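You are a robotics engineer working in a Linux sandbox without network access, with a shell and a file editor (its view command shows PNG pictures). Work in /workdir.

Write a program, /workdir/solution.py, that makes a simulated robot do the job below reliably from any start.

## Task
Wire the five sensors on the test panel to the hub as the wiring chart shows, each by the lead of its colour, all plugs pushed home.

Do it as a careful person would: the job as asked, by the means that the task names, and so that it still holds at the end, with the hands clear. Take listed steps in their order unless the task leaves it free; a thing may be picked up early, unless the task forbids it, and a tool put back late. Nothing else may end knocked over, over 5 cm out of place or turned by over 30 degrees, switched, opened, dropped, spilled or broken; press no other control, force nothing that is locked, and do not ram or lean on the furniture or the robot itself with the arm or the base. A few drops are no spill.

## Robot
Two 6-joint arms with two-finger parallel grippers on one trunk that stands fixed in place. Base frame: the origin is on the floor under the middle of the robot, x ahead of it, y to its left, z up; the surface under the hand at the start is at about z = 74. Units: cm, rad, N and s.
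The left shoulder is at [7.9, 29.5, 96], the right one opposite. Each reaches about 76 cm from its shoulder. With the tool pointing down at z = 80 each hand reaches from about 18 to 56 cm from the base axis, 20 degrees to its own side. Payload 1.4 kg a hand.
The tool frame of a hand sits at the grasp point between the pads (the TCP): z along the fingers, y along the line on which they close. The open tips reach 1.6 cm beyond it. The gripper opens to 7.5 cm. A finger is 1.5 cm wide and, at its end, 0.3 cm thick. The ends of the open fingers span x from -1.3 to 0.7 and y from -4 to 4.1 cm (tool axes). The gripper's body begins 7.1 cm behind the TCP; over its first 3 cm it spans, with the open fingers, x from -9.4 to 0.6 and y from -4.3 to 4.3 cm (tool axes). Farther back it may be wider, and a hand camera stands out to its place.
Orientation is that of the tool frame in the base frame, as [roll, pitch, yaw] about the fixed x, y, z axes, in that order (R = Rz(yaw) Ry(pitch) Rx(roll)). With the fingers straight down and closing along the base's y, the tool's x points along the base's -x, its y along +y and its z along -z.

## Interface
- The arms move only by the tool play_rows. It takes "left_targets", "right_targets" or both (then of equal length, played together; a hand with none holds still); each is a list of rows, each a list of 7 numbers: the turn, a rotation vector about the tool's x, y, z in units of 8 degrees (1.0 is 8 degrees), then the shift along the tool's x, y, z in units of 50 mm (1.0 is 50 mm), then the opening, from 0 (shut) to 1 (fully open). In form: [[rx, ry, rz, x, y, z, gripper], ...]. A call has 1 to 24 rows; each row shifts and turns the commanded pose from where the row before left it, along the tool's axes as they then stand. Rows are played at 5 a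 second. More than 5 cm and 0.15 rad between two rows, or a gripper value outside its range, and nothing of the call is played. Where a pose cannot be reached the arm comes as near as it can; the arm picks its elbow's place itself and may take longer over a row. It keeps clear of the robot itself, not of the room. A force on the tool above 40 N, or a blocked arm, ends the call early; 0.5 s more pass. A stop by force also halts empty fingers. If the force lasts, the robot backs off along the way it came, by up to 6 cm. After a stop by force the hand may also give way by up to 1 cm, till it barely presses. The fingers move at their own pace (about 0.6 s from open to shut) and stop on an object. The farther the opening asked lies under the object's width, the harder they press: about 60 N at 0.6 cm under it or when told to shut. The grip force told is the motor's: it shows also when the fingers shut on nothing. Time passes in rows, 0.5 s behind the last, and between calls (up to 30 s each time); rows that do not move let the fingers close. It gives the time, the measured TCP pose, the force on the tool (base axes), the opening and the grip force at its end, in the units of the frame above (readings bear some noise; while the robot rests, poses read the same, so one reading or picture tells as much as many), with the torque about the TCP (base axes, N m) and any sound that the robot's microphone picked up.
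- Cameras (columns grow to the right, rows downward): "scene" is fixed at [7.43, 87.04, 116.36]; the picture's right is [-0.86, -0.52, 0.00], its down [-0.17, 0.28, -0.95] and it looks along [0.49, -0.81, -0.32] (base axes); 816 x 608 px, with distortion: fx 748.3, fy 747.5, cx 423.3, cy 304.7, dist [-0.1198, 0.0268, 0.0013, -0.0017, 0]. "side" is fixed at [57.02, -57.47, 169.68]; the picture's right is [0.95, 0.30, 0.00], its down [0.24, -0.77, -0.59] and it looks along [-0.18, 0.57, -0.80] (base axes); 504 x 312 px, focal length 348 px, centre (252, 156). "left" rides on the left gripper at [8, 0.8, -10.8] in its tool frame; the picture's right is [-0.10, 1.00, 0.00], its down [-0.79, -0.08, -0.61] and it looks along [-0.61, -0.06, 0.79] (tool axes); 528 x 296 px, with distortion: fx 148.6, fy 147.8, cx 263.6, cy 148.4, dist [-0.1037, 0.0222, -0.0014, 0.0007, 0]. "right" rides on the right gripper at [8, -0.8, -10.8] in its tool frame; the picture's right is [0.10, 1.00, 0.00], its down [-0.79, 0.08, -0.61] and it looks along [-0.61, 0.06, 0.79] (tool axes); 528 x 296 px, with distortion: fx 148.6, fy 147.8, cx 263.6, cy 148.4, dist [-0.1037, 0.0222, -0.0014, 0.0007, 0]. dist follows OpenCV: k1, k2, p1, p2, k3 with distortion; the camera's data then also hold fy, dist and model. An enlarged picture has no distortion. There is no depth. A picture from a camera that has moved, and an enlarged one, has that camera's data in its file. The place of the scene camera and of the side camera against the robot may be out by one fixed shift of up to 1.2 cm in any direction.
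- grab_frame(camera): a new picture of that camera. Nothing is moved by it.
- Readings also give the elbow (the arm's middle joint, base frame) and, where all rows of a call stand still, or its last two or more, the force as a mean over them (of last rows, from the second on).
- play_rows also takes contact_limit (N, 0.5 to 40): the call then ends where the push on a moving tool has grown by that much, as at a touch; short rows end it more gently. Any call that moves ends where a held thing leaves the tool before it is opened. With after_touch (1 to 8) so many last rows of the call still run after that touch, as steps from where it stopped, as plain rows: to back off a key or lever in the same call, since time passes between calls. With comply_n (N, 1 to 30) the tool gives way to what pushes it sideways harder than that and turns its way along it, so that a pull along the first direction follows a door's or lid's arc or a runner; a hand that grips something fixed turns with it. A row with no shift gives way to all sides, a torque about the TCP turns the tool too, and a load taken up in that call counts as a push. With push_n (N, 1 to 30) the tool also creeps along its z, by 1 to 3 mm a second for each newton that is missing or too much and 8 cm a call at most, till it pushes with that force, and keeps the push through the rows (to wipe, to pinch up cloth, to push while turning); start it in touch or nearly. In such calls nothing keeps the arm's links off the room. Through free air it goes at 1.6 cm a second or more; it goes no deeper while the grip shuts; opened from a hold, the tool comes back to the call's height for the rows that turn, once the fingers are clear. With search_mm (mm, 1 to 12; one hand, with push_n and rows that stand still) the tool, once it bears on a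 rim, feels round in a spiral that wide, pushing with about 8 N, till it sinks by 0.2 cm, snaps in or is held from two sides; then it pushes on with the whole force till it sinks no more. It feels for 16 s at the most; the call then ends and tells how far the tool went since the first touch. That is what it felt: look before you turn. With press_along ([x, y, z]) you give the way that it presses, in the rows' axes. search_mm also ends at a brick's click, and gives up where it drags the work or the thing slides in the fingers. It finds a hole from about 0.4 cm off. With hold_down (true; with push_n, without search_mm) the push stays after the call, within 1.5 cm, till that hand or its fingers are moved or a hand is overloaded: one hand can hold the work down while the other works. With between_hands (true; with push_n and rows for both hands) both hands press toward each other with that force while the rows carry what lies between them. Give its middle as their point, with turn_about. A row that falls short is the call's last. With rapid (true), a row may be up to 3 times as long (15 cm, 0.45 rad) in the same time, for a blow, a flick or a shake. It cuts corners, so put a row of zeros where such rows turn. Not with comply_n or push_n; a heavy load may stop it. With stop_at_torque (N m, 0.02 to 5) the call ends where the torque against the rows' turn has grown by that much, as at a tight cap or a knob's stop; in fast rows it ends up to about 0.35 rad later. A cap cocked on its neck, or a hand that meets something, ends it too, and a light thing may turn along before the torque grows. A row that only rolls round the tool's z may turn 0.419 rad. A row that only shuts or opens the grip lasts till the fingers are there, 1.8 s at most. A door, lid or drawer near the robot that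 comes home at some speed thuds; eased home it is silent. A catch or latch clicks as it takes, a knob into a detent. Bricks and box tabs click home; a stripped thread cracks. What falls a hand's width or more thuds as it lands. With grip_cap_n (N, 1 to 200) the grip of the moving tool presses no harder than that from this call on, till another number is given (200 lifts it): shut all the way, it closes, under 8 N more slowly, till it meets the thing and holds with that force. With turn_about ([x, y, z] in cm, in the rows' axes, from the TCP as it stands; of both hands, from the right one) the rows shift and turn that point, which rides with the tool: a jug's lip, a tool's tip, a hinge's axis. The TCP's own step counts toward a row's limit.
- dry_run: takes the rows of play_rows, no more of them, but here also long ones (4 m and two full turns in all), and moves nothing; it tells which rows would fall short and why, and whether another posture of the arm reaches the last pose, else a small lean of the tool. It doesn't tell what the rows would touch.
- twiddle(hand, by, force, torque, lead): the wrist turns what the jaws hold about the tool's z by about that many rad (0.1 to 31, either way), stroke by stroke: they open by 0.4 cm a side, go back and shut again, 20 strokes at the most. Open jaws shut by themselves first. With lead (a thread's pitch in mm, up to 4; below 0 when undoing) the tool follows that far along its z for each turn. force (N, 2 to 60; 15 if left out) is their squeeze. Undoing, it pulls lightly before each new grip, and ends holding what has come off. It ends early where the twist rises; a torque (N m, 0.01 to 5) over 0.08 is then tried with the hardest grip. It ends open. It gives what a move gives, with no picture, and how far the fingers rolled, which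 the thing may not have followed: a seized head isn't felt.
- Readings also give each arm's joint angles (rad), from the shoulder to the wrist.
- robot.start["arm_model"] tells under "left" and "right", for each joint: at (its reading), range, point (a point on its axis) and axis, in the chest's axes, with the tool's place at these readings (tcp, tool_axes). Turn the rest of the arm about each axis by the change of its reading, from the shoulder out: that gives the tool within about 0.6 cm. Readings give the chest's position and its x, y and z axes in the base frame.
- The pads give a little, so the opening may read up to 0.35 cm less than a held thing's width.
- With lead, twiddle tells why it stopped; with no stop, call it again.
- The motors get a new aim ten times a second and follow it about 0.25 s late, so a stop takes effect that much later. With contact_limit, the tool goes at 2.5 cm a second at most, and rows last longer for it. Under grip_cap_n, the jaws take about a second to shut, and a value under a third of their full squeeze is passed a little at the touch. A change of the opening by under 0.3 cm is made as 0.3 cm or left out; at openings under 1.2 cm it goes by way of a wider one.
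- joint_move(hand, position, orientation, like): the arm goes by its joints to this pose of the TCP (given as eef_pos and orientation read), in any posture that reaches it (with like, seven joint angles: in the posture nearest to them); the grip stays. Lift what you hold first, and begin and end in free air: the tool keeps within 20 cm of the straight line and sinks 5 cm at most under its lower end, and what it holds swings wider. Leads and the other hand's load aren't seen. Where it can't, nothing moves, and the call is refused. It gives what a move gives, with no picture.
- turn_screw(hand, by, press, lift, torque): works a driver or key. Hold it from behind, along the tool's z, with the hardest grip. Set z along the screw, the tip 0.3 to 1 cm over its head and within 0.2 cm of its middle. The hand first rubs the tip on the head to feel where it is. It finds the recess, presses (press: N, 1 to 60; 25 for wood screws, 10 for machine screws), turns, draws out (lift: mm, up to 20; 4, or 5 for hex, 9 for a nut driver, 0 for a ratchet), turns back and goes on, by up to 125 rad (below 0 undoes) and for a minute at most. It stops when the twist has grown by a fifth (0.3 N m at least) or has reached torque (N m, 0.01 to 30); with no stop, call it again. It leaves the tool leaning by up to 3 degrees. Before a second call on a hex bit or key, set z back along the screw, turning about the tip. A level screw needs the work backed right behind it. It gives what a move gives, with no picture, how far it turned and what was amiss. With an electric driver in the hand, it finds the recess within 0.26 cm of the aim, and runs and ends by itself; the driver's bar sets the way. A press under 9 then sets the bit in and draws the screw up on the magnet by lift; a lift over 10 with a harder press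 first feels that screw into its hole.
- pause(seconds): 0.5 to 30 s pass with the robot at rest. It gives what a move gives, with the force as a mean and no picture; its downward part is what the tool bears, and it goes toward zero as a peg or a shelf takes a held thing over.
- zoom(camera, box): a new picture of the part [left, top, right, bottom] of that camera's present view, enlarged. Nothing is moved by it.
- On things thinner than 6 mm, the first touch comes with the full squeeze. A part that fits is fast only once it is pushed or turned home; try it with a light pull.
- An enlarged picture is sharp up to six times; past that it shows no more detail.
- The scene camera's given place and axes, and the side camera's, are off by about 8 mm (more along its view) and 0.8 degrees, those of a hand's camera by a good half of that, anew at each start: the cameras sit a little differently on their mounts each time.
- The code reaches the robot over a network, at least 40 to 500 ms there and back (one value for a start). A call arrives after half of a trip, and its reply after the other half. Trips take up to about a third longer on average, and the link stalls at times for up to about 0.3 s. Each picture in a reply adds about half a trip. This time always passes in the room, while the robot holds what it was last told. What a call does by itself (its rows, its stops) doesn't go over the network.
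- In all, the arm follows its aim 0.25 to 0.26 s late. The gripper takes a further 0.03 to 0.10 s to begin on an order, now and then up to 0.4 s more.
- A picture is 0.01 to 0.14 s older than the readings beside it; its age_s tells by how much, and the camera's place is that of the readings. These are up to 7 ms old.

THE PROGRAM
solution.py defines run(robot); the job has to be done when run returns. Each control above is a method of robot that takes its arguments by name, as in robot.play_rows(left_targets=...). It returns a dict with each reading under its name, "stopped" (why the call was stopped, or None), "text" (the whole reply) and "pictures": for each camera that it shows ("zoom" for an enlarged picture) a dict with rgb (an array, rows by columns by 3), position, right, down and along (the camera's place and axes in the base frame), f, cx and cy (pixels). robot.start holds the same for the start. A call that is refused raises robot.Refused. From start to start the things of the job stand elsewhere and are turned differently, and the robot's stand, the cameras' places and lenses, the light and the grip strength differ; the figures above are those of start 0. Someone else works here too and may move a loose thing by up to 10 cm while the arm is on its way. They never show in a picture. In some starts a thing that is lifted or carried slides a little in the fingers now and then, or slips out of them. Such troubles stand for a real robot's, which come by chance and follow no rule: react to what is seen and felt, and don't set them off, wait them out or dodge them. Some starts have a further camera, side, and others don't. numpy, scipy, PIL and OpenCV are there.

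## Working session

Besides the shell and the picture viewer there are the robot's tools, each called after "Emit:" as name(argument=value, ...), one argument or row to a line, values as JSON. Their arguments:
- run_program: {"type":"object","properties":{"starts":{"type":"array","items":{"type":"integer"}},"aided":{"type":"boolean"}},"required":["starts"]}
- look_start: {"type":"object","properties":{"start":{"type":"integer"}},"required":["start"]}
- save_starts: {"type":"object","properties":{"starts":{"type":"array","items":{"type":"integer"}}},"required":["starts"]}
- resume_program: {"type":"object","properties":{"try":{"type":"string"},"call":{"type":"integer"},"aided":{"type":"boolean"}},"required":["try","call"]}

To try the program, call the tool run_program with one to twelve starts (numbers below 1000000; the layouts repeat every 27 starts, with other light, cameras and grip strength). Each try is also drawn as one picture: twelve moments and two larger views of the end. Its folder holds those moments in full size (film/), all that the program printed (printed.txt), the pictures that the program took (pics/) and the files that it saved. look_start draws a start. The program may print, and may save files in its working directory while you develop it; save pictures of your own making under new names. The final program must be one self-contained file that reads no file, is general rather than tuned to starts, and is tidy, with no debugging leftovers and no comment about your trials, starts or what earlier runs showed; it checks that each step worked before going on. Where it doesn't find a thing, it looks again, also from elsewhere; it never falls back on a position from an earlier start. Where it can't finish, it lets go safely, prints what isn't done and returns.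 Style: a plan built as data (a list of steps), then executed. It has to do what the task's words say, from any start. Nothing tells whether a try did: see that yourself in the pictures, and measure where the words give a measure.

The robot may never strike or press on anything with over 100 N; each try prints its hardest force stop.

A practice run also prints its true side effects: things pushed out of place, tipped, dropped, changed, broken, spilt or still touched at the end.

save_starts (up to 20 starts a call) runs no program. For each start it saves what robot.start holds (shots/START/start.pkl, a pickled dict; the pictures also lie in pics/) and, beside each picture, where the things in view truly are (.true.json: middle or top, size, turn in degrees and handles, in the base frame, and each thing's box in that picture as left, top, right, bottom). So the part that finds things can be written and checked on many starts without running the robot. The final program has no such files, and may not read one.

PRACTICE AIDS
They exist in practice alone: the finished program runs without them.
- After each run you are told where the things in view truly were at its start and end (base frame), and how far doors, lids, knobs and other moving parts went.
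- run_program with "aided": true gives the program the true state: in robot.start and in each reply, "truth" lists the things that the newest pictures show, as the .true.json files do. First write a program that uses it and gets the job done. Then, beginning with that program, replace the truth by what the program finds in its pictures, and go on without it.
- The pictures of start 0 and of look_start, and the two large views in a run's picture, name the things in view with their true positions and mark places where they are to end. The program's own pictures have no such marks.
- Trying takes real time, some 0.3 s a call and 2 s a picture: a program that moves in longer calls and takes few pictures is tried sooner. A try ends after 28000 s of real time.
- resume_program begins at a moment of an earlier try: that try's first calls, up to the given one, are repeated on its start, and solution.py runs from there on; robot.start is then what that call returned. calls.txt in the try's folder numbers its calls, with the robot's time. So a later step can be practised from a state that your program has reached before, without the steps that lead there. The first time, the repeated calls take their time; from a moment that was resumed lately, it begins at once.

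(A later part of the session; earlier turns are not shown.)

Emit:
run_program(
  starts=[321,322,323,324,325,326,327,328,329,330,331,332],
)

```text
start 321: the program crashed; ended at 94 s after 76 calls; force stops 0; side effects: yellow lead b is still touched; picture: runs/024_start321/film.png
truly, at the start (base frame, cm): yellow lead middle [30.2, -11.5, 74.3]; yellow plug middle [39.6, -6.3, 74.7], turned -76.0 degrees; yellow plug middle [40.9, -11.8, 74.7], turned -76.0 degrees; orange lead middle [45.3, -49.2, 74.3]; orange plug middle [53.2, -42.0, 74.7], turned -63.0 degrees; orange plug middle [55.8, -47.0, 74.7], turned -63.0 degrees; green lead middle [42.9, 27.1, 74.3]; green plug middle [53.2, 24.1, 74.7], turned -121.0 degrees; green plug middle [50.3, 19.3, 74.7], turned -121.0 degrees; purple lead middle [29.4, 1.6, 74.3]; purple plug middle [39.2, 5.8, 74.7], turned -82.0 degrees; purple plug middle [39.9, 0.2, 74.7], turned -82.0 degrees; black lead middle [33.3, -25.2, 74.3]; black plug middle [43.4, -21.7, 74.7], turned -86.0 degrees; black plug middle [43.8, -27.3, 74.7], turned -86.0 degrees
truly, at the end (base frame, cm): yellow lead middle [30.2, -11.4, 75.0]; yellow plug middle [39.6, -6.3, 74.7], turned -76.0 degrees; yellow plug middle [40.7, -11.4, 76.8], turned -76.0 degrees; orange lead middle [45.3, -49.2, 74.3]; orange plug middle [53.2, -42.0, 74.7], turned -63.0 degrees; orange plug middle [55.8, -47.0, 74.7], turned -63.0 degrees; green lead middle [42.9, 27.1, 74.3]; green plug middle [53.2, 24.1, 74.7], turned -121.0 degrees; green plug middle [50.3, 19.3, 74.7], turned -121.0 degrees; purple lead middle [29.4, 1.6, 74.3]; purple plug middle [39.2, 5.8, 74.7], turned -82.0 degrees; purple plug middle [39.9, 0.2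, 74.7], turned -82.0 degrees; black lead middle [33.3, -25.2, 74.3]; black plug middle [43.4, -21.7, 74.7], turned -86.0 degrees; black plug middle [43.8, -27.3, 74.7], turned -86.0 degrees; wiring chart middle [74.9, -17.9, 87.3], turned -70.0 degrees
Traceback (most recent call last):
  File "solution.py", line 1711, in run
    try: _run(spy)
         ~~~~^^^^^
  File "solution.py", line 1597, in run
    wire(bench)
    ~~~~^^^^^^^
  File "solution.py", line 1586, in wire
    execute(bench, clearing + [(find_leads,)])
    ~~~~~~~^^^^^^^^^^^^^^^^^^^^^^^^^^^^^^^^^^^
  File "solution.py", line 1565, in execute
    action(bench, *arguments, attempt)
    ~~~~~~^^^^^^^^^^^^^^^^^^^^^^^^^^^^
  File "solution.py", line 1659, in outer
    try: r=inner(bench,*a)
           ~~~~~^^^^^^^^^^
  File "solution.py", line 1404, in move_lead
    if any(lift(sighting, only_clear) for only_clear in (True, False) for sighting in found):
       ~~~^^^^^^^^^^^^^^^^^^^^^^^^^^^^^^^^^^^^^^^^^^^^^^^^^^^^^^^^^^^^^^^^^^^^^^^^^^^^^^^^^^
  File "solution.py", line 1404, in <genexpr>
    if any(lift(sighting, only_clear) for only_clear in (True, False) for sighting in found):
           ~~~~^^^^^^^^^^^^^^^^^^^^^^
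  File "solution.py", line 1398, in lift
    return relocate(bench, sighting, spots, mate, only_clear)
  File "solution.py", line 1386, in relocate
    take(bench, side, sighting, grasp)
    ~~~~^^^^^^^^^^^^^^^^^^^^^^^^^^^^^^
  File "solution.py", line 1649, in outer
    try: r=inner(*a, **k)
           ~~~~~^^^^^^^^^
  File "solution.py", line 1096, in take
    haul(bench, [shifted(plug, back + 0.3 * UP), shifted(plug, back + 3 * UP)])
    ~~~~^^^^^^^^^^^^^^^^^^^^^^^^^^^^^^^^^^^^^^^^^^^^^^^^^^^^^^^^^^^^^^^^^^^^^^^
  File "solution.py", line 1731, in haul
    return _haul(bench,plugs,rest)
  File "solution.py", line 1651, in outer
    if after: after(r,*a)
              ~~~~~^^^^^^
TypeError: _hang() takes 3 positional arguments but 4 were given

start 322: the program crashed; ended at 121 s after 77 calls; force stops 0; side effects: green lead a is still touched; picture: runs/024_start322/film.png
truly, at the start (base frame, cm): yellow lead middle [32.2, -5.0, 74.5]; yellow plug middle [42.4, -4.4, 74.8], turned -102.0 degrees; yellow plug middle [42.2, -9.6, 74.7], turned -101.0 degrees; orange lead middle [40.3, -31.0, 74.3]; orange plug middle [50.3, -34.7, 74.7], turned -126.0 degrees; orange plug middle [47.1, -39.3, 74.7], turned -126.0 degrees; green lead middle [55.2, 19.7, 74.5]; green plug middle [64.9, 19.3, 74.7], turned -95.0 degrees; green plug middle [64.4, 13.7, 74.7], turned -95.0 degrees; purple lead middle [30.9, 2.4, 74.5]; purple plug middle [39.0, 9.7, 74.7], turned -62.0 degrees; purple plug middle [40.9, 4.6, 74.7], turned -61.0 degrees; black lead middle [30.6, -14.2, 74.3]; black plug middle [41.1, -16.0, 74.7], turned -115.0 degrees; black plug middle [38.8, -21.1, 74.7], turned -115.0 degrees
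truly, at the end (base frame, cm): yellow lead middle [32.2, -5.0, 74.5]; yellow plug middle [42.4, -4.4, 74.8], turned -102.0 degrees; yellow plug middle [42.2, -9.6, 74.7], turned -101.0 degrees; orange lead middle [40.3, -31.0, 74.3]; orange plug middle [50.3, -34.7, 74.7], turned -126.0 degrees; orange plug middle [47.1, -39.3, 74.7], turned -126.0 degrees; green lead middle [55.2, 21.6, 75.0]; green plug middle [63.3, 19.0, 77.0], turned -116.0 degrees; green plug middle [64.3, 13.6, 74.7], turned -109.0 degrees; purple lead middle [30.9, 2.4, 74.5]; purple plug middle [39.0, 9.7, 74.7], turned -62.0 degrees; purple plug middle [40.9, 4.6, 74.7], turned -61.0 degrees; black lead middle [30.6, -14.2, 74.3]; black plug middle [41.1, -16.0, 74.7], turned -115.0 degrees; black plug middle [38.8, -21.1, 74.7], turned -115.0 degrees; wiring chart middle [73.6, -13.7, 87.3], turned -88.0 degrees
Traceback (most recent call last):
  File "solution.py", line 1711, in run
    try: _run(spy)
         ~~~~^^^^^
  File "solution.py", line 1597, in run
    wire(bench)
    ~~~~^^^^^^^
  File "solution.py", line 1586, in wire
    execute(bench, clearing + [(find_leads,)])
    ~~~~~~~^^^^^^^^^^^^^^^^^^^^^^^^^^^^^^^^^^^
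  File "solution.py", line 1565, in execute
    action(bench, *arguments, attempt)
    ~~~~~~^^^^^^^^^^^^^^^^^^^^^^^^^^^^
  File "solution.py", line 1659, in outer
    try: r=inner(bench,*a)
           ~~~~~^^^^^^^^^^
  File "solution.py", line 1404, in move_lead
    if any(lift(sighting, only_clear) for only_clear in (True, False) for sighting in found):
       ~~~^^^^^^^^^^^^^^^^^^^^^^^^^^^^^^^^^^^^^^^^^^^^^^^^^^^^^^^^^^^^^^^^^^^^^^^^^^^^^^^^^^
  File "solution.py", line 1404, in <genexpr>
    if any(lift(sighting, only_clear) for only_clear in (True, False) for sighting in found):
           ~~~~^^^^^^^^^^^^^^^^^^^^^^
  File "solution.py", line 1398, in lift
    return relocate(bench, sighting, spots, mate, only_clear)
  File "solution.py", line 1386, in relocate
    take(bench, side, sighting, grasp)
    ~~~~^^^^^^^^^^^^^^^^^^^^^^^^^^^^^^
  File "solution.py", line 1649, in outer
    try: r=inner(*a, **k)
           ~~~~~^^^^^^^^^
  File "solution.py", line 1096, in take
    haul(bench, [shifted(plug, back + 0.3 * UP), shifted(plug, back + 3 * UP)])
    ~~~~^^^^^^^^^^^^^^^^^^^^^^^^^^^^^^^^^^^^^^^^^^^^^^^^^^^^^^^^^^^^^^^^^^^^^^^
  File "solution.py", line 1731, in haul
    return _haul(bench,plugs,rest)
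  File "solution.py", line 1651, in outer
    if after: after(r,*a)
              ~~~~~^^^^^^
TypeError: _hang() takes 3 positional arguments but 4 were given

start 323: the program crashed; ended at 102 s after 79 calls; force stops 0; side effects: yellow lead b is still touched; picture: runs/024_start323/film.png
truly, at the start (base frame, cm): yellow lead middle [34.3, -13.9, 74.5]; yellow plug middle [42.6, -6.7, 74.7], turned -63.0 degrees; yellow plug middle [44.5, -11.9, 74.8], turned -62.0 degrees; orange lead middle [38.4, -38.6, 74.3]; orange plug middle [49.0, -37.4, 74.7], turned -99.0 degrees; orange plug middle [48.2, -42.9, 74.7], turned -99.0 degrees; green lead middle [51.4, 29.7, 74.3]; green plug middle [61.9, 28.1, 74.7], turned -114.0 degrees; green plug middle [59.7, 23.0, 74.7], turned -114.0 degrees; purple lead middle [41.3, 3.5, 74.3]; purple plug middle [51.4, 7.0, 74.7], turned -86.0 degrees; purple plug middle [51.8, 1.4, 74.7], turned -86.0 degrees; black lead middle [35.6, -16.0, 74.3]; black plug middle [46.4, -16.6, 74.7], turned -108.0 degrees; black plug middle [44.3, -21.8, 74.7], turned -107.0 degrees
truly, at the end (base frame, cm): yellow lead middle [33.7, -11.9, 75.0]; yellow plug middle [42.6, -6.7, 74.7], turned -74.0 degrees; yellow plug middle [44.7, -12.0, 76.8], turned -83.0 degrees; orange lead middle [38.4, -38.6, 74.3]; orange plug middle [49.0, -37.4, 74.7], turned -99.0 degrees; orange plug middle [48.2, -42.9, 74.7], turned -99.0 degrees; green lead middle [51.4, 29.7, 74.3]; green plug middle [59.7, 23.0, 74.7], turned -114.0 degrees; purple lead middle [41.3, 3.5, 74.3]; purple plug middle [51.4, 7.0, 74.7], turned -86.0 degrees; purple plug middle [51.8, 1.4, 74.7], turned -86.0 degrees; black lead middle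 [35.5, -15.9, 74.3]; black plug middle [46.4, -16.6, 74.7], turned -109.0 degrees; black plug middle [44.3, -21.8, 74.7], turned -107.0 degrees; wiring chart middle [75.2, -21.5, 87.3], turned -84.0 degrees
Traceback (most recent call last):
  File "solution.py", line 1711, in run
    try: _run(spy)
         ~~~~^^^^^
  File "solution.py", line 1597, in run
    wire(bench)
    ~~~~^^^^^^^
  File "solution.py", line 1586, in wire
    execute(bench, clearing + [(find_leads,)])
    ~~~~~~~^^^^^^^^^^^^^^^^^^^^^^^^^^^^^^^^^^^
  File "solution.py", line 1565, in execute
    action(bench, *arguments, attempt)
    ~~~~~~^^^^^^^^^^^^^^^^^^^^^^^^^^^^
  File "solution.py", line 1659, in outer
    try: r=inner(bench,*a)
           ~~~~~^^^^^^^^^^
  File "solution.py", line 1404, in move_lead
    if any(lift(sighting, only_clear) for only_clear in (True, False) for sighting in found):
       ~~~^^^^^^^^^^^^^^^^^^^^^^^^^^^^^^^^^^^^^^^^^^^^^^^^^^^^^^^^^^^^^^^^^^^^^^^^^^^^^^^^^^
  File "solution.py", line 1404, in <genexpr>
    if any(lift(sighting, only_clear) for only_clear in (True, False) for sighting in found):
           ~~~~^^^^^^^^^^^^^^^^^^^^^^
  File "solution.py", line 1398, in lift
    return relocate(bench, sighting, spots, mate, only_clear)
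  File "solution.py", line 1386, in relocate
    take(bench, side, sighting, grasp)
    ~~~~^^^^^^^^^^^^^^^^^^^^^^^^^^^^^^
  File "solution.py", line 1649, in outer
    try: r=inner(*a, **k)
           ~~~~~^^^^^^^^^
  File "solution.py", line 1096, in take
    haul(bench, [shifted(plug, back + 0.3 * UP), shifted(plug, back + 3 * UP)])
    ~~~~^^^^^^^^^^^^^^^^^^^^^^^^^^^^^^^^^^^^^^^^^^^^^^^^^^^^^^^^^^^^^^^^^^^^^^^
  File "solution.py", line 1731, in haul
    return _haul(bench,plugs,rest)
  File "solution.py", line 1651, in outer
    if after: after(r,*a)
              ~~~~~^^^^^^
TypeError: _hang() takes 3 positional arguments but 4 were given

start 324: the program crashed; ended at 115 s after 75 calls; force stops 0; side effects: yellow lead b is still touched; picture: runs/024_start324/film.png
truly, at the start (base frame, cm): yellow lead middle [30.1, 8.0, 74.3]; yellow plug middle [40.3, 4.8, 74.7], turned -122.0 degrees; yellow plug middle [37.2, 0.1, 74.7], turned -123.0 degrees; orange lead middle [36.6, -28.4, 74.3]; orange plug middle [47.0, -26.0, 74.7], turned -92.0 degrees; orange plug middle [46.8, -31.6, 74.7], turned -92.0 degrees; green lead middle [55.1, 32.4, 74.3]; green plug middle [62.8, 39.2, 74.7], turned -57.0 degrees; green plug middle [65.8, 34.5, 74.7], turned -57.0 degrees; purple lead middle [29.8, 20.1, 74.6]; purple plug middle [39.2, 21.0, 74.9], turned 103.0 degrees; purple plug middle [38.9, 15.3, 74.7], turned 56.0 degrees; black lead middle [30.8, -5.2, 74.3]; black plug middle [41.4, -6.6, 74.7], turned -113.0 degrees; black plug middle [39.2, -11.8, 74.7], turned -113.0 degrees
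truly, at the end (base frame, cm): yellow lead middle [30.1, 8.2, 75.1]; yellow plug middle [40.3, 4.8, 74.7], turned -122.0 degrees; yellow plug middle [37.0, 0.4, 77.2], turned -123.0 degrees; orange lead middle [36.6, -28.4, 74.3]; orange plug middle [47.0, -26.0, 74.7], turned -92.0 degrees; orange plug middle [46.8, -31.6, 74.7], turned -92.0 degrees; green lead middle [55.1, 32.4, 74.3]; green plug middle [62.8, 39.2, 74.7], turned -57.0 degrees; green plug middle [65.8, 34.5, 74.7], turned -57.0 degrees; purple lead middle [29.8, 20.1, 74.6]; purple plug middle [39.2, 21.0, 74.9], turned 103.0 degrees; purple plug middle [38.9, 15.3, 74.7], turned 56.0 degrees; black lead middle [30.8, -5.2, 74.3]; black plug middle [41.4, -6.6, 74.7], turned -113.0 degrees; black plug middle [39.2, -11.8, 74.7], turned -113.0 degrees; wiring chart middle [73.6, 2.2, 87.3], turned -102.0 degrees
Traceback (most recent call last):
  File "solution.py", line 1711, in run
    try: _run(spy)
         ~~~~^^^^^
  File "solution.py", line 1597, in run
    wire(bench)
    ~~~~^^^^^^^
  File "solution.py", line 1586, in wire
    execute(bench, clearing + [(find_leads,)])
    ~~~~~~~^^^^^^^^^^^^^^^^^^^^^^^^^^^^^^^^^^^
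  File "solution.py", line 1565, in execute
    action(bench, *arguments, attempt)
    ~~~~~~^^^^^^^^^^^^^^^^^^^^^^^^^^^^
  File "solution.py", line 1659, in outer
    try: r=inner(bench,*a)
           ~~~~~^^^^^^^^^^
  File "solution.py", line 1404, in move_lead
    if any(lift(sighting, only_clear) for only_clear in (True, False) for sighting in found):
       ~~~^^^^^^^^^^^^^^^^^^^^^^^^^^^^^^^^^^^^^^^^^^^^^^^^^^^^^^^^^^^^^^^^^^^^^^^^^^^^^^^^^^
  File "solution.py", line 1404, in <genexpr>
    if any(lift(sighting, only_clear) for only_clear in (True, False) for sighting in found):
           ~~~~^^^^^^^^^^^^^^^^^^^^^^
  File "solution.py", line 1398, in lift
    return relocate(bench, sighting, spots, mate, only_clear)
  File "solution.py", line 1386, in relocate
    take(bench, side, sighting, grasp)
    ~~~~^^^^^^^^^^^^^^^^^^^^^^^^^^^^^^
  File "solution.py", line 1649, in outer
    try: r=inner(*a, **k)
           ~~~~~^^^^^^^^^
  File "solution.py", line 1096, in take
    haul(bench, [shifted(plug, back + 0.3 * UP), shifted(plug, back + 3 * UP)])
    ~~~~^^^^^^^^^^^^^^^^^^^^^^^^^^^^^^^^^^^^^^^^^^^^^^^^^^^^^^^^^^^^^^^^^^^^^^^
  File "solution.py", line 1731, in haul
    return _haul(bench,plugs,rest)
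  File "solution.py", line 1651, in outer
    if after: after(r,*a)
              ~~~~~^^^^^^
TypeError: _hang() takes 3 positional arguments but 4 were given

start 325: the program crashed; ended at 85 s after 70 calls; force stops 0; side effects: yellow lead b is still touched; picture: runs/024_start325/film.png
truly, at the start (base frame, cm): yellow lead middle [36.5, -4.3, 74.3]; yellow plug middle [47.0, -2.7, 74.7], turned -97.0 degrees; yellow plug middle [46.4, -8.3, 74.7], turned -97.0 degrees; orange lead middle [41.2, -35.9, 74.3]; orange plug middle [51.6, -33.3, 74.7], turned -91.0 degrees; orange plug middle [51.5, -38.9, 74.7], turned -91.0 degrees; green lead middle [34.9, 25.4, 74.3]; green plug middle [45.5, 26.7, 74.7], turned -98.0 degrees; green plug middle [44.7, 21.1, 74.7], turned -98.0 degrees; purple lead middle [36.2, 9.4, 74.3]; purple plug middle [46.7, 7.6, 74.7], turned -115.0 degrees; purple plug middle [44.4, 2.5, 74.7], turned -115.0 degrees; black lead middle [29.7, -19.6, 74.3]; black plug middle [37.4, -12.2, 74.7], turned -61.0 degrees; black plug middle [40.1, -17.1, 74.7], turned -61.0 degrees
truly, at the end (base frame, cm): yellow lead middle [35.9, -3.7, 75.0]; yellow plug middle [47.0, -2.7, 74.7], turned -97.0 degrees; yellow plug middle [45.0, -7.7, 77.0], turned -96.0 degrees; orange lead middle [41.2, -35.9, 74.3]; orange plug middle [51.6, -33.3, 74.7], turned -91.0 degrees; orange plug middle [51.5, -38.9, 74.7], turned -91.0 degrees; green lead middle [34.9, 25.4, 74.3]; green plug middle [45.5, 26.7, 74.7], turned -98.0 degrees; green plug middle [44.7, 21.1, 74.7], turned -98.0 degrees; purple lead middle [36.2, 9.4, 74.3]; purple plug middle [46.7, 7.6, 74.7], turned -115.0 degrees; purple plug middle [44.4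, 2.5, 74.7], turned -115.0 degrees; black lead middle [29.7, -19.6, 74.3]; black plug middle [37.4, -12.2, 74.7], turned -61.0 degrees; black plug middle [40.1, -17.1, 74.7], turned -61.0 degrees; wiring chart middle [74.3, -10.7, 87.3], turned -100.0 degrees
Traceback (most recent call last):
  File "solution.py", line 1711, in run
    try: _run(spy)
         ~~~~^^^^^
  File "solution.py", line 1597, in run
    wire(bench)
    ~~~~^^^^^^^
  File "solution.py", line 1586, in wire
    execute(bench, clearing + [(find_leads,)])
    ~~~~~~~^^^^^^^^^^^^^^^^^^^^^^^^^^^^^^^^^^^
  File "solution.py", line 1565, in execute
    action(bench, *arguments, attempt)
    ~~~~~~^^^^^^^^^^^^^^^^^^^^^^^^^^^^
  File "solution.py", line 1659, in outer
    try: r=inner(bench,*a)
           ~~~~~^^^^^^^^^^
  File "solution.py", line 1404, in move_lead
    if any(lift(sighting, only_clear) for only_clear in (True, False) for sighting in found):
       ~~~^^^^^^^^^^^^^^^^^^^^^^^^^^^^^^^^^^^^^^^^^^^^^^^^^^^^^^^^^^^^^^^^^^^^^^^^^^^^^^^^^^
  File "solution.py", line 1404, in <genexpr>
    if any(lift(sighting, only_clear) for only_clear in (True, False) for sighting in found):
           ~~~~^^^^^^^^^^^^^^^^^^^^^^
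  File "solution.py", line 1398, in lift
    return relocate(bench, sighting, spots, mate, only_clear)
  File "solution.py", line 1386, in relocate
    take(bench, side, sighting, grasp)
    ~~~~^^^^^^^^^^^^^^^^^^^^^^^^^^^^^^
  File "solution.py", line 1649, in outer
    try: r=inner(*a, **k)
           ~~~~~^^^^^^^^^
  File "solution.py", line 1096, in take
    haul(bench, [shifted(plug, back + 0.3 * UP), shifted(plug, back + 3 * UP)])
    ~~~~^^^^^^^^^^^^^^^^^^^^^^^^^^^^^^^^^^^^^^^^^^^^^^^^^^^^^^^^^^^^^^^^^^^^^^^
  File "solution.py", line 1731, in haul
    return _haul(bench,plugs,rest)
  File "solution.py", line 1651, in outer
    if after: after(r,*a)
              ~~~~~^^^^^^
TypeError: _hang() takes 3 positional arguments but 4 were given

start 326: the program crashed; ended at 106 s after 70 calls; force stops 0; side effects: yellow lead b is still touched; picture: runs/024_start326/film.png
truly, at the start (base frame, cm): yellow lead middle [35.7, 4.5, 74.3]; yellow plug middle [46.3, 3.4, 74.7], turned -111.0 degrees; yellow plug middle [44.3, -1.9, 74.7], turned -111.0 degrees; orange lead middle [39.5, -32.7, 74.3]; orange plug middle [49.9, -30.2, 74.7], turned -92.0 degrees; orange plug middle [49.8, -35.8, 74.7], turned -92.0 degrees; green lead middle [38.5, 37.5, 74.3]; green plug middle [48.9, 35.0, 74.7], turned -118.0 degrees; green plug middle [46.2, 30.1, 74.7], turned -118.0 degrees; purple lead middle [32.8, 20.9, 74.3]; purple plug middle [43.0, 17.9, 74.7], turned -121.0 degrees; purple plug middle [40.1, 13.1, 74.7], turned -121.0 degrees; black lead middle [27.4, -13.6, 74.3]; black plug middle [35.8, -7.1, 74.7], turned -68.0 degrees; black plug middle [38.0, -12.3, 74.7], turned -68.0 degrees
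truly, at the end (base frame, cm): yellow lead middle [35.7, 4.7, 75.1]; yellow plug middle [46.3, 3.4, 74.7], turned -111.0 degrees; yellow plug middle [44.1, -1.4, 77.1], turned -111.0 degrees; orange lead middle [39.5, -32.7, 74.3]; orange plug middle [49.9, -30.2, 74.7], turned -92.0 degrees; orange plug middle [49.8, -35.8, 74.7], turned -92.0 degrees; green lead middle [38.5, 37.5, 74.3]; green plug middle [48.9, 35.0, 74.7], turned -118.0 degrees; green plug middle [46.2, 30.1, 74.7], turned -118.0 degrees; purple lead middle [32.8, 20.9, 74.3]; purple plug middle [43.0, 17.9, 74.7], turned -121.0 degrees; purple plug middle [40.1, 13.1, 74.7], turned -121.0 degrees; black lead middle [27.4, -13.6, 74.3]; black plug middle [35.8, -7.1, 74.7], turned -68.0 degrees; black plug middle [38.0, -12.3, 74.7], turned -68.0 degrees; wiring chart middle [68.4, 11.2, 87.3], turned -91.0 degrees
Traceback (most recent call last):
  File "solution.py", line 1711, in run
    try: _run(spy)
         ~~~~^^^^^
  File "solution.py", line 1597, in run
    wire(bench)
    ~~~~^^^^^^^
  File "solution.py", line 1586, in wire
    execute(bench, clearing + [(find_leads,)])
    ~~~~~~~^^^^^^^^^^^^^^^^^^^^^^^^^^^^^^^^^^^
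  File "solution.py", line 1565, in execute
    action(bench, *arguments, attempt)
    ~~~~~~^^^^^^^^^^^^^^^^^^^^^^^^^^^^
  File "solution.py", line 1659, in outer
    try: r=inner(bench,*a)
           ~~~~~^^^^^^^^^^
  File "solution.py", line 1404, in move_lead
    if any(lift(sighting, only_clear) for only_clear in (True, False) for sighting in found):
       ~~~^^^^^^^^^^^^^^^^^^^^^^^^^^^^^^^^^^^^^^^^^^^^^^^^^^^^^^^^^^^^^^^^^^^^^^^^^^^^^^^^^^
  File "solution.py", line 1404, in <genexpr>
    if any(lift(sighting, only_clear) for only_clear in (True, False) for sighting in found):
           ~~~~^^^^^^^^^^^^^^^^^^^^^^
  File "solution.py", line 1398, in lift
    return relocate(bench, sighting, spots, mate, only_clear)
  File "solution.py", line 1386, in relocate
    take(bench, side, sighting, grasp)
    ~~~~^^^^^^^^^^^^^^^^^^^^^^^^^^^^^^
  File "solution.py", line 1649, in outer
    try: r=inner(*a, **k)
           ~~~~~^^^^^^^^^
  File "solution.py", line 1096, in take
    haul(bench, [shifted(plug, back + 0.3 * UP), shifted(plug, back + 3 * UP)])
    ~~~~^^^^^^^^^^^^^^^^^^^^^^^^^^^^^^^^^^^^^^^^^^^^^^^^^^^^^^^^^^^^^^^^^^^^^^^
  File "solution.py", line 1731, in haul
    return _haul(bench,plugs,rest)
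  File "solution.py", line 1651, in outer
    if after: after(r,*a)
              ~~~~~^^^^^^
TypeError: _hang() takes 3 positional arguments but 4 were given

start 327: the program crashed; ended at 95 s after 68 calls; force stops 0; side effects: yellow lead b is still touched; picture: runs/024_start327/film.png
truly, at the start (base frame, cm): yellow lead middle [33.6, 5.3, 74.3]; yellow plug middle [43.4, 9.4, 74.7], turned -83.0 degrees; yellow plug middle [44.1, 3.8, 74.7], turned -82.0 degrees; orange lead middle [48.7, -31.0, 74.3]; orange plug middle [55.4, -22.7, 74.7], turned -54.0 degrees; orange plug middle [58.7, -27.2, 74.7], turned -54.0 degrees; green lead middle [41.6, 37.5, 74.3]; green plug middle [51.7, 41.0, 74.7], turned -86.0 degrees; green plug middle [52.1, 35.4, 74.7], turned -86.0 degrees; purple lead middle [40.9, 16.7, 74.3]; purple plug middle [51.6, 16.7, 74.7], turned -105.0 degrees; purple plug middle [50.2, 11.3, 74.7], turned -105.0 degrees; black lead middle [40.5, -15.1, 74.3]; black plug middle [49.1, -8.8, 74.7], turned -69.0 degrees; black plug middle [51.2, -14.0, 74.7], turned -69.0 degrees
truly, at the end (base frame, cm): yellow lead middle [33.5, 5.4, 75.1]; yellow plug middle [43.4, 9.4, 74.7], turned -83.0 degrees; yellow plug middle [44.0, 4.0, 77.2], turned -83.0 degrees; orange lead middle [48.7, -31.0, 74.3]; orange plug middle [55.4, -22.7, 74.7], turned -54.0 degrees; orange plug middle [58.7, -27.2, 74.7], turned -54.0 degrees; green lead middle [41.6, 37.5, 74.3]; green plug middle [51.7, 41.0, 74.7], turned -86.0 degrees; green plug middle [52.1, 35.4, 74.7], turned -86.0 degrees; purple lead middle [40.9, 16.7, 74.3]; purple plug middle [51.6, 16.7, 74.7], turned -105.0 degrees; purple plug middle [50.2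, 11.3, 74.7], turned -105.0 degrees; black lead middle [40.5, -15.1, 74.3]; black plug middle [49.1, -8.8, 74.7], turned -69.0 degrees; black plug middle [51.2, -14.0, 74.7], turned -69.0 degrees; wiring chart middle [82.6, 9.7, 87.3], turned -98.0 degrees
Traceback (most recent call last):
  File "solution.py", line 1711, in run
    try: _run(spy)
         ~~~~^^^^^
  File "solution.py", line 1597, in run
    wire(bench)
    ~~~~^^^^^^^
  File "solution.py", line 1586, in wire
    execute(bench, clearing + [(find_leads,)])
    ~~~~~~~^^^^^^^^^^^^^^^^^^^^^^^^^^^^^^^^^^^
  File "solution.py", line 1565, in execute
    action(bench, *arguments, attempt)
    ~~~~~~^^^^^^^^^^^^^^^^^^^^^^^^^^^^
  File "solution.py", line 1659, in outer
    try: r=inner(bench,*a)
           ~~~~~^^^^^^^^^^
  File "solution.py", line 1404, in move_lead
    if any(lift(sighting, only_clear) for only_clear in (True, False) for sighting in found):
       ~~~^^^^^^^^^^^^^^^^^^^^^^^^^^^^^^^^^^^^^^^^^^^^^^^^^^^^^^^^^^^^^^^^^^^^^^^^^^^^^^^^^^
  File "solution.py", line 1404, in <genexpr>
    if any(lift(sighting, only_clear) for only_clear in (True, False) for sighting in found):
           ~~~~^^^^^^^^^^^^^^^^^^^^^^
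  File "solution.py", line 1398, in lift
    return relocate(bench, sighting, spots, mate, only_clear)
  File "solution.py", line 1386, in relocate
    take(bench, side, sighting, grasp)
    ~~~~^^^^^^^^^^^^^^^^^^^^^^^^^^^^^^
  File "solution.py", line 1649, in outer
    try: r=inner(*a, **k)
           ~~~~~^^^^^^^^^
  File "solution.py", line 1096, in take
    haul(bench, [shifted(plug, back + 0.3 * UP), shifted(plug, back + 3 * UP)])
    ~~~~^^^^^^^^^^^^^^^^^^^^^^^^^^^^^^^^^^^^^^^^^^^^^^^^^^^^^^^^^^^^^^^^^^^^^^^
  File "solution.py", line 1731, in haul
    return _haul(bench,plugs,rest)
  File "solution.py", line 1651, in outer
    if after: after(r,*a)
              ~~~~~^^^^^^
TypeError: _hang() takes 3 positional arguments but 4 were given

start 328: the program crashed; ended at 82 s after 69 calls; force stops 0; side effects: orange lead b is still touched; picture: runs/024_start328/film.png
truly, at the start (base frame, cm): yellow lead middle [36.3, -12.5, 74.5]; yellow plug middle [45.9, -8.1, 74.7], turned -79.0 degrees; yellow plug middle [46.9, -13.0, 74.8], turned -80.0 degrees; orange lead middle [35.3, -37.8, 74.3]; orange plug middle [43.4, -30.8, 74.7], turned -64.0 degrees; orange plug middle [45.8, -35.9, 74.7], turned -64.0 degrees; green lead middle [40.3, 21.3, 74.3]; green plug middle [50.6, 18.8, 74.7], turned -119.0 degrees; green plug middle [47.9, 13.9, 74.7], turned -119.0 degrees; purple lead middle [39.9, 4.1, 74.3]; purple plug middle [50.4, 5.6, 74.7], turned -97.0 degrees; purple plug middle [49.7, 0.0, 74.7], turned -97.0 degrees; black lead middle [39.6, -16.1, 74.3]; black plug middle [50.0, -18.8, 74.7], turned -119.0 degrees; black plug middle [47.1, -23.6, 74.7], turned -117.0 degrees
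truly, at the end (base frame, cm): yellow lead middle [36.3, -12.5, 74.5]; yellow plug middle [45.9, -8.1, 74.7], turned -79.0 degrees; yellow plug middle [46.9, -13.0, 74.8], turned -80.0 degrees; orange lead middle [35.2, -37.8, 75.1]; orange plug middle [43.4, -30.8, 74.7], turned -64.0 degrees; orange plug middle [45.5, -36.0, 77.3], turned -64.0 degrees; green lead middle [40.3, 21.3, 74.3]; green plug middle [50.6, 18.8, 74.7], turned -119.0 degrees; green plug middle [47.9, 13.9, 74.7], turned -119.0 degrees; purple lead middle [39.9, 4.1, 74.3]; purple plug middle [50.4, 5.6, 74.7], turned -97.0 degrees; purple plug middle [49.7, 0.0, 74.7], turned -97.0 degrees; black lead middle [39.6, -16.1, 74.3]; black plug middle [50.0, -18.8, 74.7], turned -119.0 degrees; black plug middle [47.1, -23.6, 74.7], turned -117.0 degrees; wiring chart middle [80.3, -15.7, 87.3], turned -87.0 degrees
Traceback (most recent call last):
  File "solution.py", line 1711, in run
    try: _run(spy)
         ~~~~^^^^^
  File "solution.py", line 1597, in run
    wire(bench)
    ~~~~^^^^^^^
  File "solution.py", line 1586, in wire
    execute(bench, clearing + [(find_leads,)])
    ~~~~~~~^^^^^^^^^^^^^^^^^^^^^^^^^^^^^^^^^^^
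  File "solution.py", line 1565, in execute
    action(bench, *arguments, attempt)
    ~~~~~~^^^^^^^^^^^^^^^^^^^^^^^^^^^^
  File "solution.py", line 1659, in outer
    try: r=inner(bench,*a)
           ~~~~~^^^^^^^^^^
  File "solution.py", line 1404, in move_lead
    if any(lift(sighting, only_clear) for only_clear in (True, False) for sighting in found):
       ~~~^^^^^^^^^^^^^^^^^^^^^^^^^^^^^^^^^^^^^^^^^^^^^^^^^^^^^^^^^^^^^^^^^^^^^^^^^^^^^^^^^^
  File "solution.py", line 1404, in <genexpr>
    if any(lift(sighting, only_clear) for only_clear in (True, False) for sighting in found):
           ~~~~^^^^^^^^^^^^^^^^^^^^^^
  File "solution.py", line 1398, in lift
    return relocate(bench, sighting, spots, mate, only_clear)
  File "solution.py", line 1386, in relocate
    take(bench, side, sighting, grasp)
    ~~~~^^^^^^^^^^^^^^^^^^^^^^^^^^^^^^
  File "solution.py", line 1649, in outer
    try: r=inner(*a, **k)
           ~~~~~^^^^^^^^^
  File "solution.py", line 1096, in take
    haul(bench, [shifted(plug, back + 0.3 * UP), shifted(plug, back + 3 * UP)])
    ~~~~^^^^^^^^^^^^^^^^^^^^^^^^^^^^^^^^^^^^^^^^^^^^^^^^^^^^^^^^^^^^^^^^^^^^^^^
  File "solution.py", line 1731, in haul
    return _haul(bench,plugs,rest)
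  File "solution.py", line 1651, in outer
    if after: after(r,*a)
              ~~~~~^^^^^^
TypeError: _hang() takes 3 positional arguments but 4 were given

start 329: the program crashed; ended at 89 s after 70 calls; force stops 0; side effects: yellow lead b is still touched; picture: runs/024_start329/film.png
truly, at the start (base frame, cm): yellow lead middle [34.5, -7.4, 74.5]; yellow plug middle [43.3, -2.4, 74.7], turned -75.0 degrees; yellow plug middle [44.8, -4.9, 74.8], turned -65.0 degrees; orange lead middle [42.3, -27.6, 74.3]; orange plug middle [52.8, -29.7, 74.7], turned -116.0 degrees; orange plug middle [50.3, -34.7, 74.7], turned -116.0 degrees; green lead middle [35.3, 24.6, 74.3]; green plug middle [45.9, 23.4, 74.7], turned -111.0 degrees; green plug middle [43.8, 18.2, 74.7], turned -111.0 degrees; purple lead middle [41.5, 2.0, 74.3]; purple plug middle [51.3, 5.2, 74.7], turned -80.0 degrees; purple plug middle [52.3, -0.3, 74.7], turned -80.0 degrees; black lead middle [35.8, -9.3, 74.5]; black plug middle [46.1, -11.9, 74.7], turned -120.0 degrees; black plug middle [43.4, -16.8, 74.7], turned -118.0 degrees
truly, at the end (base frame, cm): yellow lead middle [34.5, -7.4, 75.1]; yellow plug middle [43.3, -2.4, 74.7], turned -75.0 degrees; yellow plug middle [44.7, -4.9, 77.2], turned -66.0 degrees; orange lead middle [42.3, -27.6, 74.3]; orange plug middle [52.8, -29.7, 74.7], turned -116.0 degrees; orange plug middle [50.3, -34.7, 74.7], turned -116.0 degrees; green lead middle [35.3, 24.6, 74.3]; green plug middle [45.9, 23.4, 74.7], turned -111.0 degrees; green plug middle [43.8, 18.2, 74.7], turned -111.0 degrees; purple lead middle [41.5, 2.0, 74.3]; purple plug middle [51.3, 5.2, 74.7], turned -80.0 degrees; purple plug middle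 [52.3, -0.3, 74.7], turned -80.0 degrees; black lead middle [35.8, -9.3, 74.5]; black plug middle [46.1, -11.9, 74.7], turned -120.0 degrees; black plug middle [43.4, -16.8, 74.7], turned -118.0 degrees; wiring chart middle [80.8, 6.2, 87.3], turned -77.0 degrees
Traceback (most recent call last):
  File "solution.py", line 1711, in run
    try: _run(spy)
         ~~~~^^^^^
  File "solution.py", line 1597, in run
    wire(bench)
    ~~~~^^^^^^^
  File "solution.py", line 1586, in wire
    execute(bench, clearing + [(find_leads,)])
    ~~~~~~~^^^^^^^^^^^^^^^^^^^^^^^^^^^^^^^^^^^
  File "solution.py", line 1565, in execute
    action(bench, *arguments, attempt)
    ~~~~~~^^^^^^^^^^^^^^^^^^^^^^^^^^^^
  File "solution.py", line 1659, in outer
    try: r=inner(bench,*a)
           ~~~~~^^^^^^^^^^
  File "solution.py", line 1404, in move_lead
    if any(lift(sighting, only_clear) for only_clear in (True, False) for sighting in found):
       ~~~^^^^^^^^^^^^^^^^^^^^^^^^^^^^^^^^^^^^^^^^^^^^^^^^^^^^^^^^^^^^^^^^^^^^^^^^^^^^^^^^^^
  File "solution.py", line 1404, in <genexpr>
    if any(lift(sighting, only_clear) for only_clear in (True, False) for sighting in found):
           ~~~~^^^^^^^^^^^^^^^^^^^^^^
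  File "solution.py", line 1398, in lift
    return relocate(bench, sighting, spots, mate, only_clear)
  File "solution.py", line 1386, in relocate
    take(bench, side, sighting, grasp)
    ~~~~^^^^^^^^^^^^^^^^^^^^^^^^^^^^^^
  File "solution.py", line 1649, in outer
    try: r=inner(*a, **k)
           ~~~~~^^^^^^^^^
  File "solution.py", line 1096, in take
    haul(bench, [shifted(plug, back + 0.3 * UP), shifted(plug, back + 3 * UP)])
    ~~~~^^^^^^^^^^^^^^^^^^^^^^^^^^^^^^^^^^^^^^^^^^^^^^^^^^^^^^^^^^^^^^^^^^^^^^^
  File "solution.py", line 1731, in haul
    return _haul(bench,plugs,rest)
  File "solution.py", line 1651, in outer
    if after: after(r,*a)
              ~~~~~^^^^^^
TypeError: _hang() takes 3 positional arguments but 4 were given

start 330: the program crashed; ended at 118 s after 72 calls; force stops 0; side effects: yellow lead b is still touched; picture: runs/024_start330/film.png
truly, at the start (base frame, cm): yellow lead middle [31.8, -7.6, 74.3]; yellow plug middle [42.4, -7.3, 74.7], turned -104.0 degrees; yellow plug middle [41.1, -12.7, 74.7], turned -104.0 degrees; orange lead middle [38.5, -37.0, 74.3]; orange plug middle [49.1, -38.2, 74.7], turned -112.0 degrees; orange plug middle [47.0, -43.4, 74.7], turned -112.0 degrees; green lead middle [36.7, 23.2, 74.3]; green plug middle [47.3, 22.7, 74.7], turned -108.0 degrees; green plug middle [45.6, 17.4, 74.7], turned -108.0 degrees; purple lead middle [33.4, 8.7, 74.3]; purple plug middle [44.0, 9.3, 74.7], turned -102.0 degrees; purple plug middle [42.8, 3.8, 74.7], turned -102.0 degrees; black lead middle [36.1, -25.7, 74.3]; black plug middle [46.6, -23.7, 74.7], turned -94.0 degrees; black plug middle [46.2, -29.3, 74.7], turned -94.0 degrees
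truly, at the end (base frame, cm): yellow lead middle [31.7, -7.4, 75.0]; yellow plug middle [42.4, -7.3, 74.7], turned -104.0 degrees; yellow plug middle [40.8, -12.6, 76.9], turned -104.0 degrees; orange lead middle [38.5, -37.0, 74.3]; orange plug middle [49.1, -38.2, 74.7], turned -112.0 degrees; orange plug middle [47.0, -43.4, 74.7], turned -112.0 degrees; green lead middle [36.7, 23.2, 74.3]; green plug middle [47.3, 22.7, 74.7], turned -108.0 degrees; green plug middle [45.6, 17.4, 74.7], turned -108.0 degrees; purple lead middle [33.4, 8.7, 74.3]; purple plug middle [44.0, 9.3, 74.7], turned -102.0 degrees; purple plug middle [42.8, 3.8, 74.7], turned -102.0 degrees; black lead middle [36.1, -25.7, 74.3]; black plug middle [46.6, -23.7, 74.7], turned -94.0 degrees; black plug middle [46.2, -29.3, 74.7], turned -94.0 degrees; wiring chart middle [69.8, -2.2, 87.3], turned -98.0 degrees
Traceback (most recent call last):
  File "solution.py", line 1711, in run
    try: _run(spy)
         ~~~~^^^^^
  File "solution.py", line 1597, in run
    wire(bench)
    ~~~~^^^^^^^
  File "solution.py", line 1586, in wire
    execute(bench, clearing + [(find_leads,)])
    ~~~~~~~^^^^^^^^^^^^^^^^^^^^^^^^^^^^^^^^^^^
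  File "solution.py", line 1565, in execute
    action(bench, *arguments, attempt)
    ~~~~~~^^^^^^^^^^^^^^^^^^^^^^^^^^^^
  File "solution.py", line 1659, in outer
    try: r=inner(bench,*a)
           ~~~~~^^^^^^^^^^
  File "solution.py", line 1404, in move_lead
    if any(lift(sighting, only_clear) for only_clear in (True, False) for sighting in found):
       ~~~^^^^^^^^^^^^^^^^^^^^^^^^^^^^^^^^^^^^^^^^^^^^^^^^^^^^^^^^^^^^^^^^^^^^^^^^^^^^^^^^^^
  File "solution.py", line 1404, in <genexpr>
    if any(lift(sighting, only_clear) for only_clear in (True, False) for sighting in found):
           ~~~~^^^^^^^^^^^^^^^^^^^^^^
  File "solution.py", line 1398, in lift
    return relocate(bench, sighting, spots, mate, only_clear)
  File "solution.py", line 1386, in relocate
    take(bench, side, sighting, grasp)
    ~~~~^^^^^^^^^^^^^^^^^^^^^^^^^^^^^^
  File "solution.py", line 1649, in outer
    try: r=inner(*a, **k)
           ~~~~~^^^^^^^^^
  File "solution.py", line 1096, in take
    haul(bench, [shifted(plug, back + 0.3 * UP), shifted(plug, back + 3 * UP)])
    ~~~~^^^^^^^^^^^^^^^^^^^^^^^^^^^^^^^^^^^^^^^^^^^^^^^^^^^^^^^^^^^^^^^^^^^^^^^
  File "solution.py", line 1731, in haul
    return _haul(bench,plugs,rest)
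  File "solution.py", line 1651, in outer
    if after: after(r,*a)
              ~~~~~^^^^^^
TypeError: _hang() takes 3 positional arguments but 4 were given

start 331: the program crashed; ended at 111 s after 86 calls; force stops 0; side effects: yellow lead is still touched; picture: runs/024_start331/film.png
truly, at the start (base frame, cm): yellow lead middle [40.8, -11.9, 74.3]; yellow plug middle [51.2, -9.5, 74.7], turned -92.0 degrees; yellow plug middle [50.9, -15.1, 74.7], turned -92.0 degrees; orange lead middle [42.8, -36.8, 74.3]; orange plug middle [53.4, -36.6, 74.7], turned -104.0 degrees; orange plug middle [52.1, -42.0, 74.7], turned -104.0 degrees; green lead middle [36.5, 21.1, 74.3]; green plug middle [47.1, 19.7, 74.7], turned -112.0 degrees; green plug middle [45.0, 14.6, 74.7], turned -112.0 degrees; purple lead middle [39.8, 5.5, 74.3]; purple plug middle [50.2, 7.9, 74.7], turned -92.0 degrees; purple plug middle [50.0, 2.3, 74.7], turned -92.0 degrees; black lead middle [41.7, -28.0, 74.3]; black plug middle [51.6, -24.0, 74.7], turned -83.0 degrees; black plug middle [52.3, -29.5, 74.7], turned -83.0 degrees
truly, at the end (base frame, cm): yellow lead middle [40.5, -8.6, 74.4]; yellow plug middle [51.2, -9.5, 74.7], turned -106.0 degrees; yellow plug middle [49.3, -14.5, 74.8], turned -111.0 degrees; orange lead middle [42.8, -36.8, 74.3]; orange plug middle [53.4, -36.6, 74.7], turned -104.0 degrees; orange plug middle [52.1, -42.0, 74.7], turned -104.0 degrees; green lead middle [36.5, 21.1, 74.3]; green plug middle [47.1, 19.7, 74.7], turned -112.0 degrees; green plug middle [45.0, 14.6, 74.7], turned -112.0 degrees; purple lead middle [39.8, 5.5, 74.3]; purple plug middle [50.2, 7.9, 74.7], turned -92.0 degrees; purple plug middle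 [50.0, 2.3, 74.7], turned -92.0 degrees; black lead middle [41.7, -28.0, 74.3]; black plug middle [51.6, -24.0, 74.7], turned -83.0 degrees; black plug middle [52.3, -29.5, 74.7], turned -83.0 degrees; wiring chart middle [82.2, -3.5, 87.3], turned -103.0 degrees
calibrate left - the left camera does not show its fingertips clearly
calibrate left - the left camera does not show its fingertips clearly
Traceback (most recent call last):
  File "solution.py", line 1711, in run
    try: _run(spy)
         ~~~~^^^^^
  File "solution.py", line 1597, in run
    wire(bench)
    ~~~~^^^^^^^
  File "solution.py", line 1586, in wire
    execute(bench, clearing + [(find_leads,)])
    ~~~~~~~^^^^^^^^^^^^^^^^^^^^^^^^^^^^^^^^^^^
  File "solution.py", line 1565, in execute
    action(bench, *arguments, attempt)
    ~~~~~~^^^^^^^^^^^^^^^^^^^^^^^^^^^^
  File "solution.py", line 1659, in outer
    try: r=inner(bench,*a)
           ~~~~~^^^^^^^^^^
  File "solution.py", line 1404, in move_lead
    if any(lift(sighting, only_clear) for only_clear in (True, False) for sighting in found):
       ~~~^^^^^^^^^^^^^^^^^^^^^^^^^^^^^^^^^^^^^^^^^^^^^^^^^^^^^^^^^^^^^^^^^^^^^^^^^^^^^^^^^^
  File "solution.py", line 1404, in <genexpr>
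    if any(lift(sighting, only_clear) for only_clear in (True, False) for sighting in found):
           ~~~~^^^^^^^^^^^^^^^^^^^^^^
  File "solution.py", line 1398, in lift
    return relocate(bench, sighting, spots, mate, only_clear)
  File "solution.py", line 1386, in relocate
    take(bench, side, sighting, grasp)
    ~~~~^^^^^^^^^^^^^^^^^^^^^^^^^^^^^^
  File "solution.py", line 1649, in outer
    try: r=inner(*a, **k)
           ~~~~~^^^^^^^^^
  File "solution.py", line 1096, in take
    haul(bench, [shifted(plug, back + 0.3 * UP), shifted(plug, back + 3 * UP)])
    ~~~~^^^^^^^^^^^^^^^^^^^^^^^^^^^^^^^^^^^^^^^^^^^^^^^^^^^^^^^^^^^^^^^^^^^^^^^
  File "solution.py", line 1731, in haul
    return _haul(bench,plugs,rest)
  File "solution.py", line 1651, in outer
    if after: after(r,*a)
              ~~~~~^^^^^^
TypeError: _hang() takes 3 positional arguments but 4 were given

start 332: the program crashed; ended at 98 s after 74 calls; force stops 0; side effects: yellow lead is still touched; picture: runs/024_start332/film.png
truly, at the start (base frame, cm): yellow lead middle [36.5, -6.8, 74.3]; yellow plug middle [46.0, -1.9, 74.7], turned -78.0 degrees; yellow plug middle [47.1, -7.4, 74.7], turned -78.0 degrees; orange lead middle [39.9, -29.6, 74.3]; orange plug middle [50.2, -32.4, 74.7], turned -120.0 degrees; orange plug middle [47.4, -37.2, 74.7], turned -120.0 degrees; green lead middle [36.7, 25.6, 74.3]; green plug middle [47.3, 26.2, 74.7], turned -102.0 degrees; green plug middle [46.1, 20.7, 74.7], turned -102.0 degrees; purple lead middle [33.1, 10.0, 74.3]; purple plug middle [43.7, 9.0, 74.7], turned -111.0 degrees; purple plug middle [41.7, 3.8, 74.7], turned -111.0 degrees; black lead middle [32.2, -14.9, 74.3]; black plug middle [42.6, -12.8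, 74.7], turned -94.0 degrees; black plug middle [42.3, -18.4, 74.7], turned -94.0 degrees
truly, at the end (base frame, cm): yellow lead middle [35.8, -6.3, 75.2]; yellow plug middle [46.0, -1.9, 74.7], turned -78.0 degrees; yellow plug middle [45.8, -6.9, 77.0], turned -76.0 degrees; orange lead middle [39.9, -29.6, 74.3]; orange plug middle [50.2, -32.4, 74.7], turned -120.0 degrees; orange plug middle [47.4, -37.2, 74.7], turned -120.0 degrees; green lead middle [36.7, 25.6, 74.3]; green plug middle [47.3, 26.2, 74.7], turned -102.0 degrees; green plug middle [46.1, 20.7, 74.7], turned -102.0 degrees; purple lead middle [33.1, 10.0, 74.3]; purple plug middle [43.7, 9.0, 74.7], turned -111.0 degrees; purple plug middle [41.7, 3.8, 74.7], turned -111.0 degrees; black lead middle [32.2, -14.9, 74.3]; black plug middle [42.6, -12.8, 74.7], turned -94.0 degrees; black plug middle [42.3, -18.4, 74.7], turned -94.0 degrees; wiring chart middle [73.1, -0.8, 87.3], turned -80.0 degrees
Traceback (most recent call last):
  File "solution.py", line 1711, in run
    try: _run(spy)
         ~~~~^^^^^
  File "solution.py", line 1597, in run
    wire(bench)
    ~~~~^^^^^^^
  File "solution.py", line 1586, in wire
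    execute(bench, clearing + [(find_leads,)])
    ~~~~~~~^^^^^^^^^^^^^^^^^^^^^^^^^^^^^^^^^^^
  File "solution.py", line 1565, in execute
    action(bench, *arguments, attempt)
    ~~~~~~^^^^^^^^^^^^^^^^^^^^^^^^^^^^
  File "solution.py", line 1659, in outer
    try: r=inner(bench,*a)
           ~~~~~^^^^^^^^^^
  File "solution.py", line 1404, in move_lead
    if any(lift(sighting, only_clear) for only_clear in (True, False) for sighting in found):
       ~~~^^^^^^^^^^^^^^^^^^^^^^^^^^^^^^^^^^^^^^^^^^^^^^^^^^^^^^^^^^^^^^^^^^^^^^^^^^^^^^^^^^
  File "solution.py", line 1404, in <genexpr>
    if any(lift(sighting, only_clear) for only_clear in (True, False) for sighting in found):
           ~~~~^^^^^^^^^^^^^^^^^^^^^^
  File "solution.py", line 1398, in lift
    return relocate(bench, sighting, spots, mate, only_clear)
  File "solution.py", line 1386, in relocate
    take(bench, side, sighting, grasp)
    ~~~~^^^^^^^^^^^^^^^^^^^^^^^^^^^^^^
  File "solution.py", line 1649, in outer
    try: r=inner(*a, **k)
           ~~~~~^^^^^^^^^
  File "solution.py", line 1096, in take
    haul(bench, [shifted(plug, back + 0.3 * UP), shifted(plug, back + 3 * UP)])
    ~~~~^^^^^^^^^^^^^^^^^^^^^^^^^^^^^^^^^^^^^^^^^^^^^^^^^^^^^^^^^^^^^^^^^^^^^^^
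  File "solution.py", line 1731, in haul
    return _haul(bench,plugs,rest)
  File "solution.py", line 1651, in outer
    if after: after(r,*a)
              ~~~~~^^^^^^
TypeError: _hang() takes 3 positional arguments but 4 were given
```

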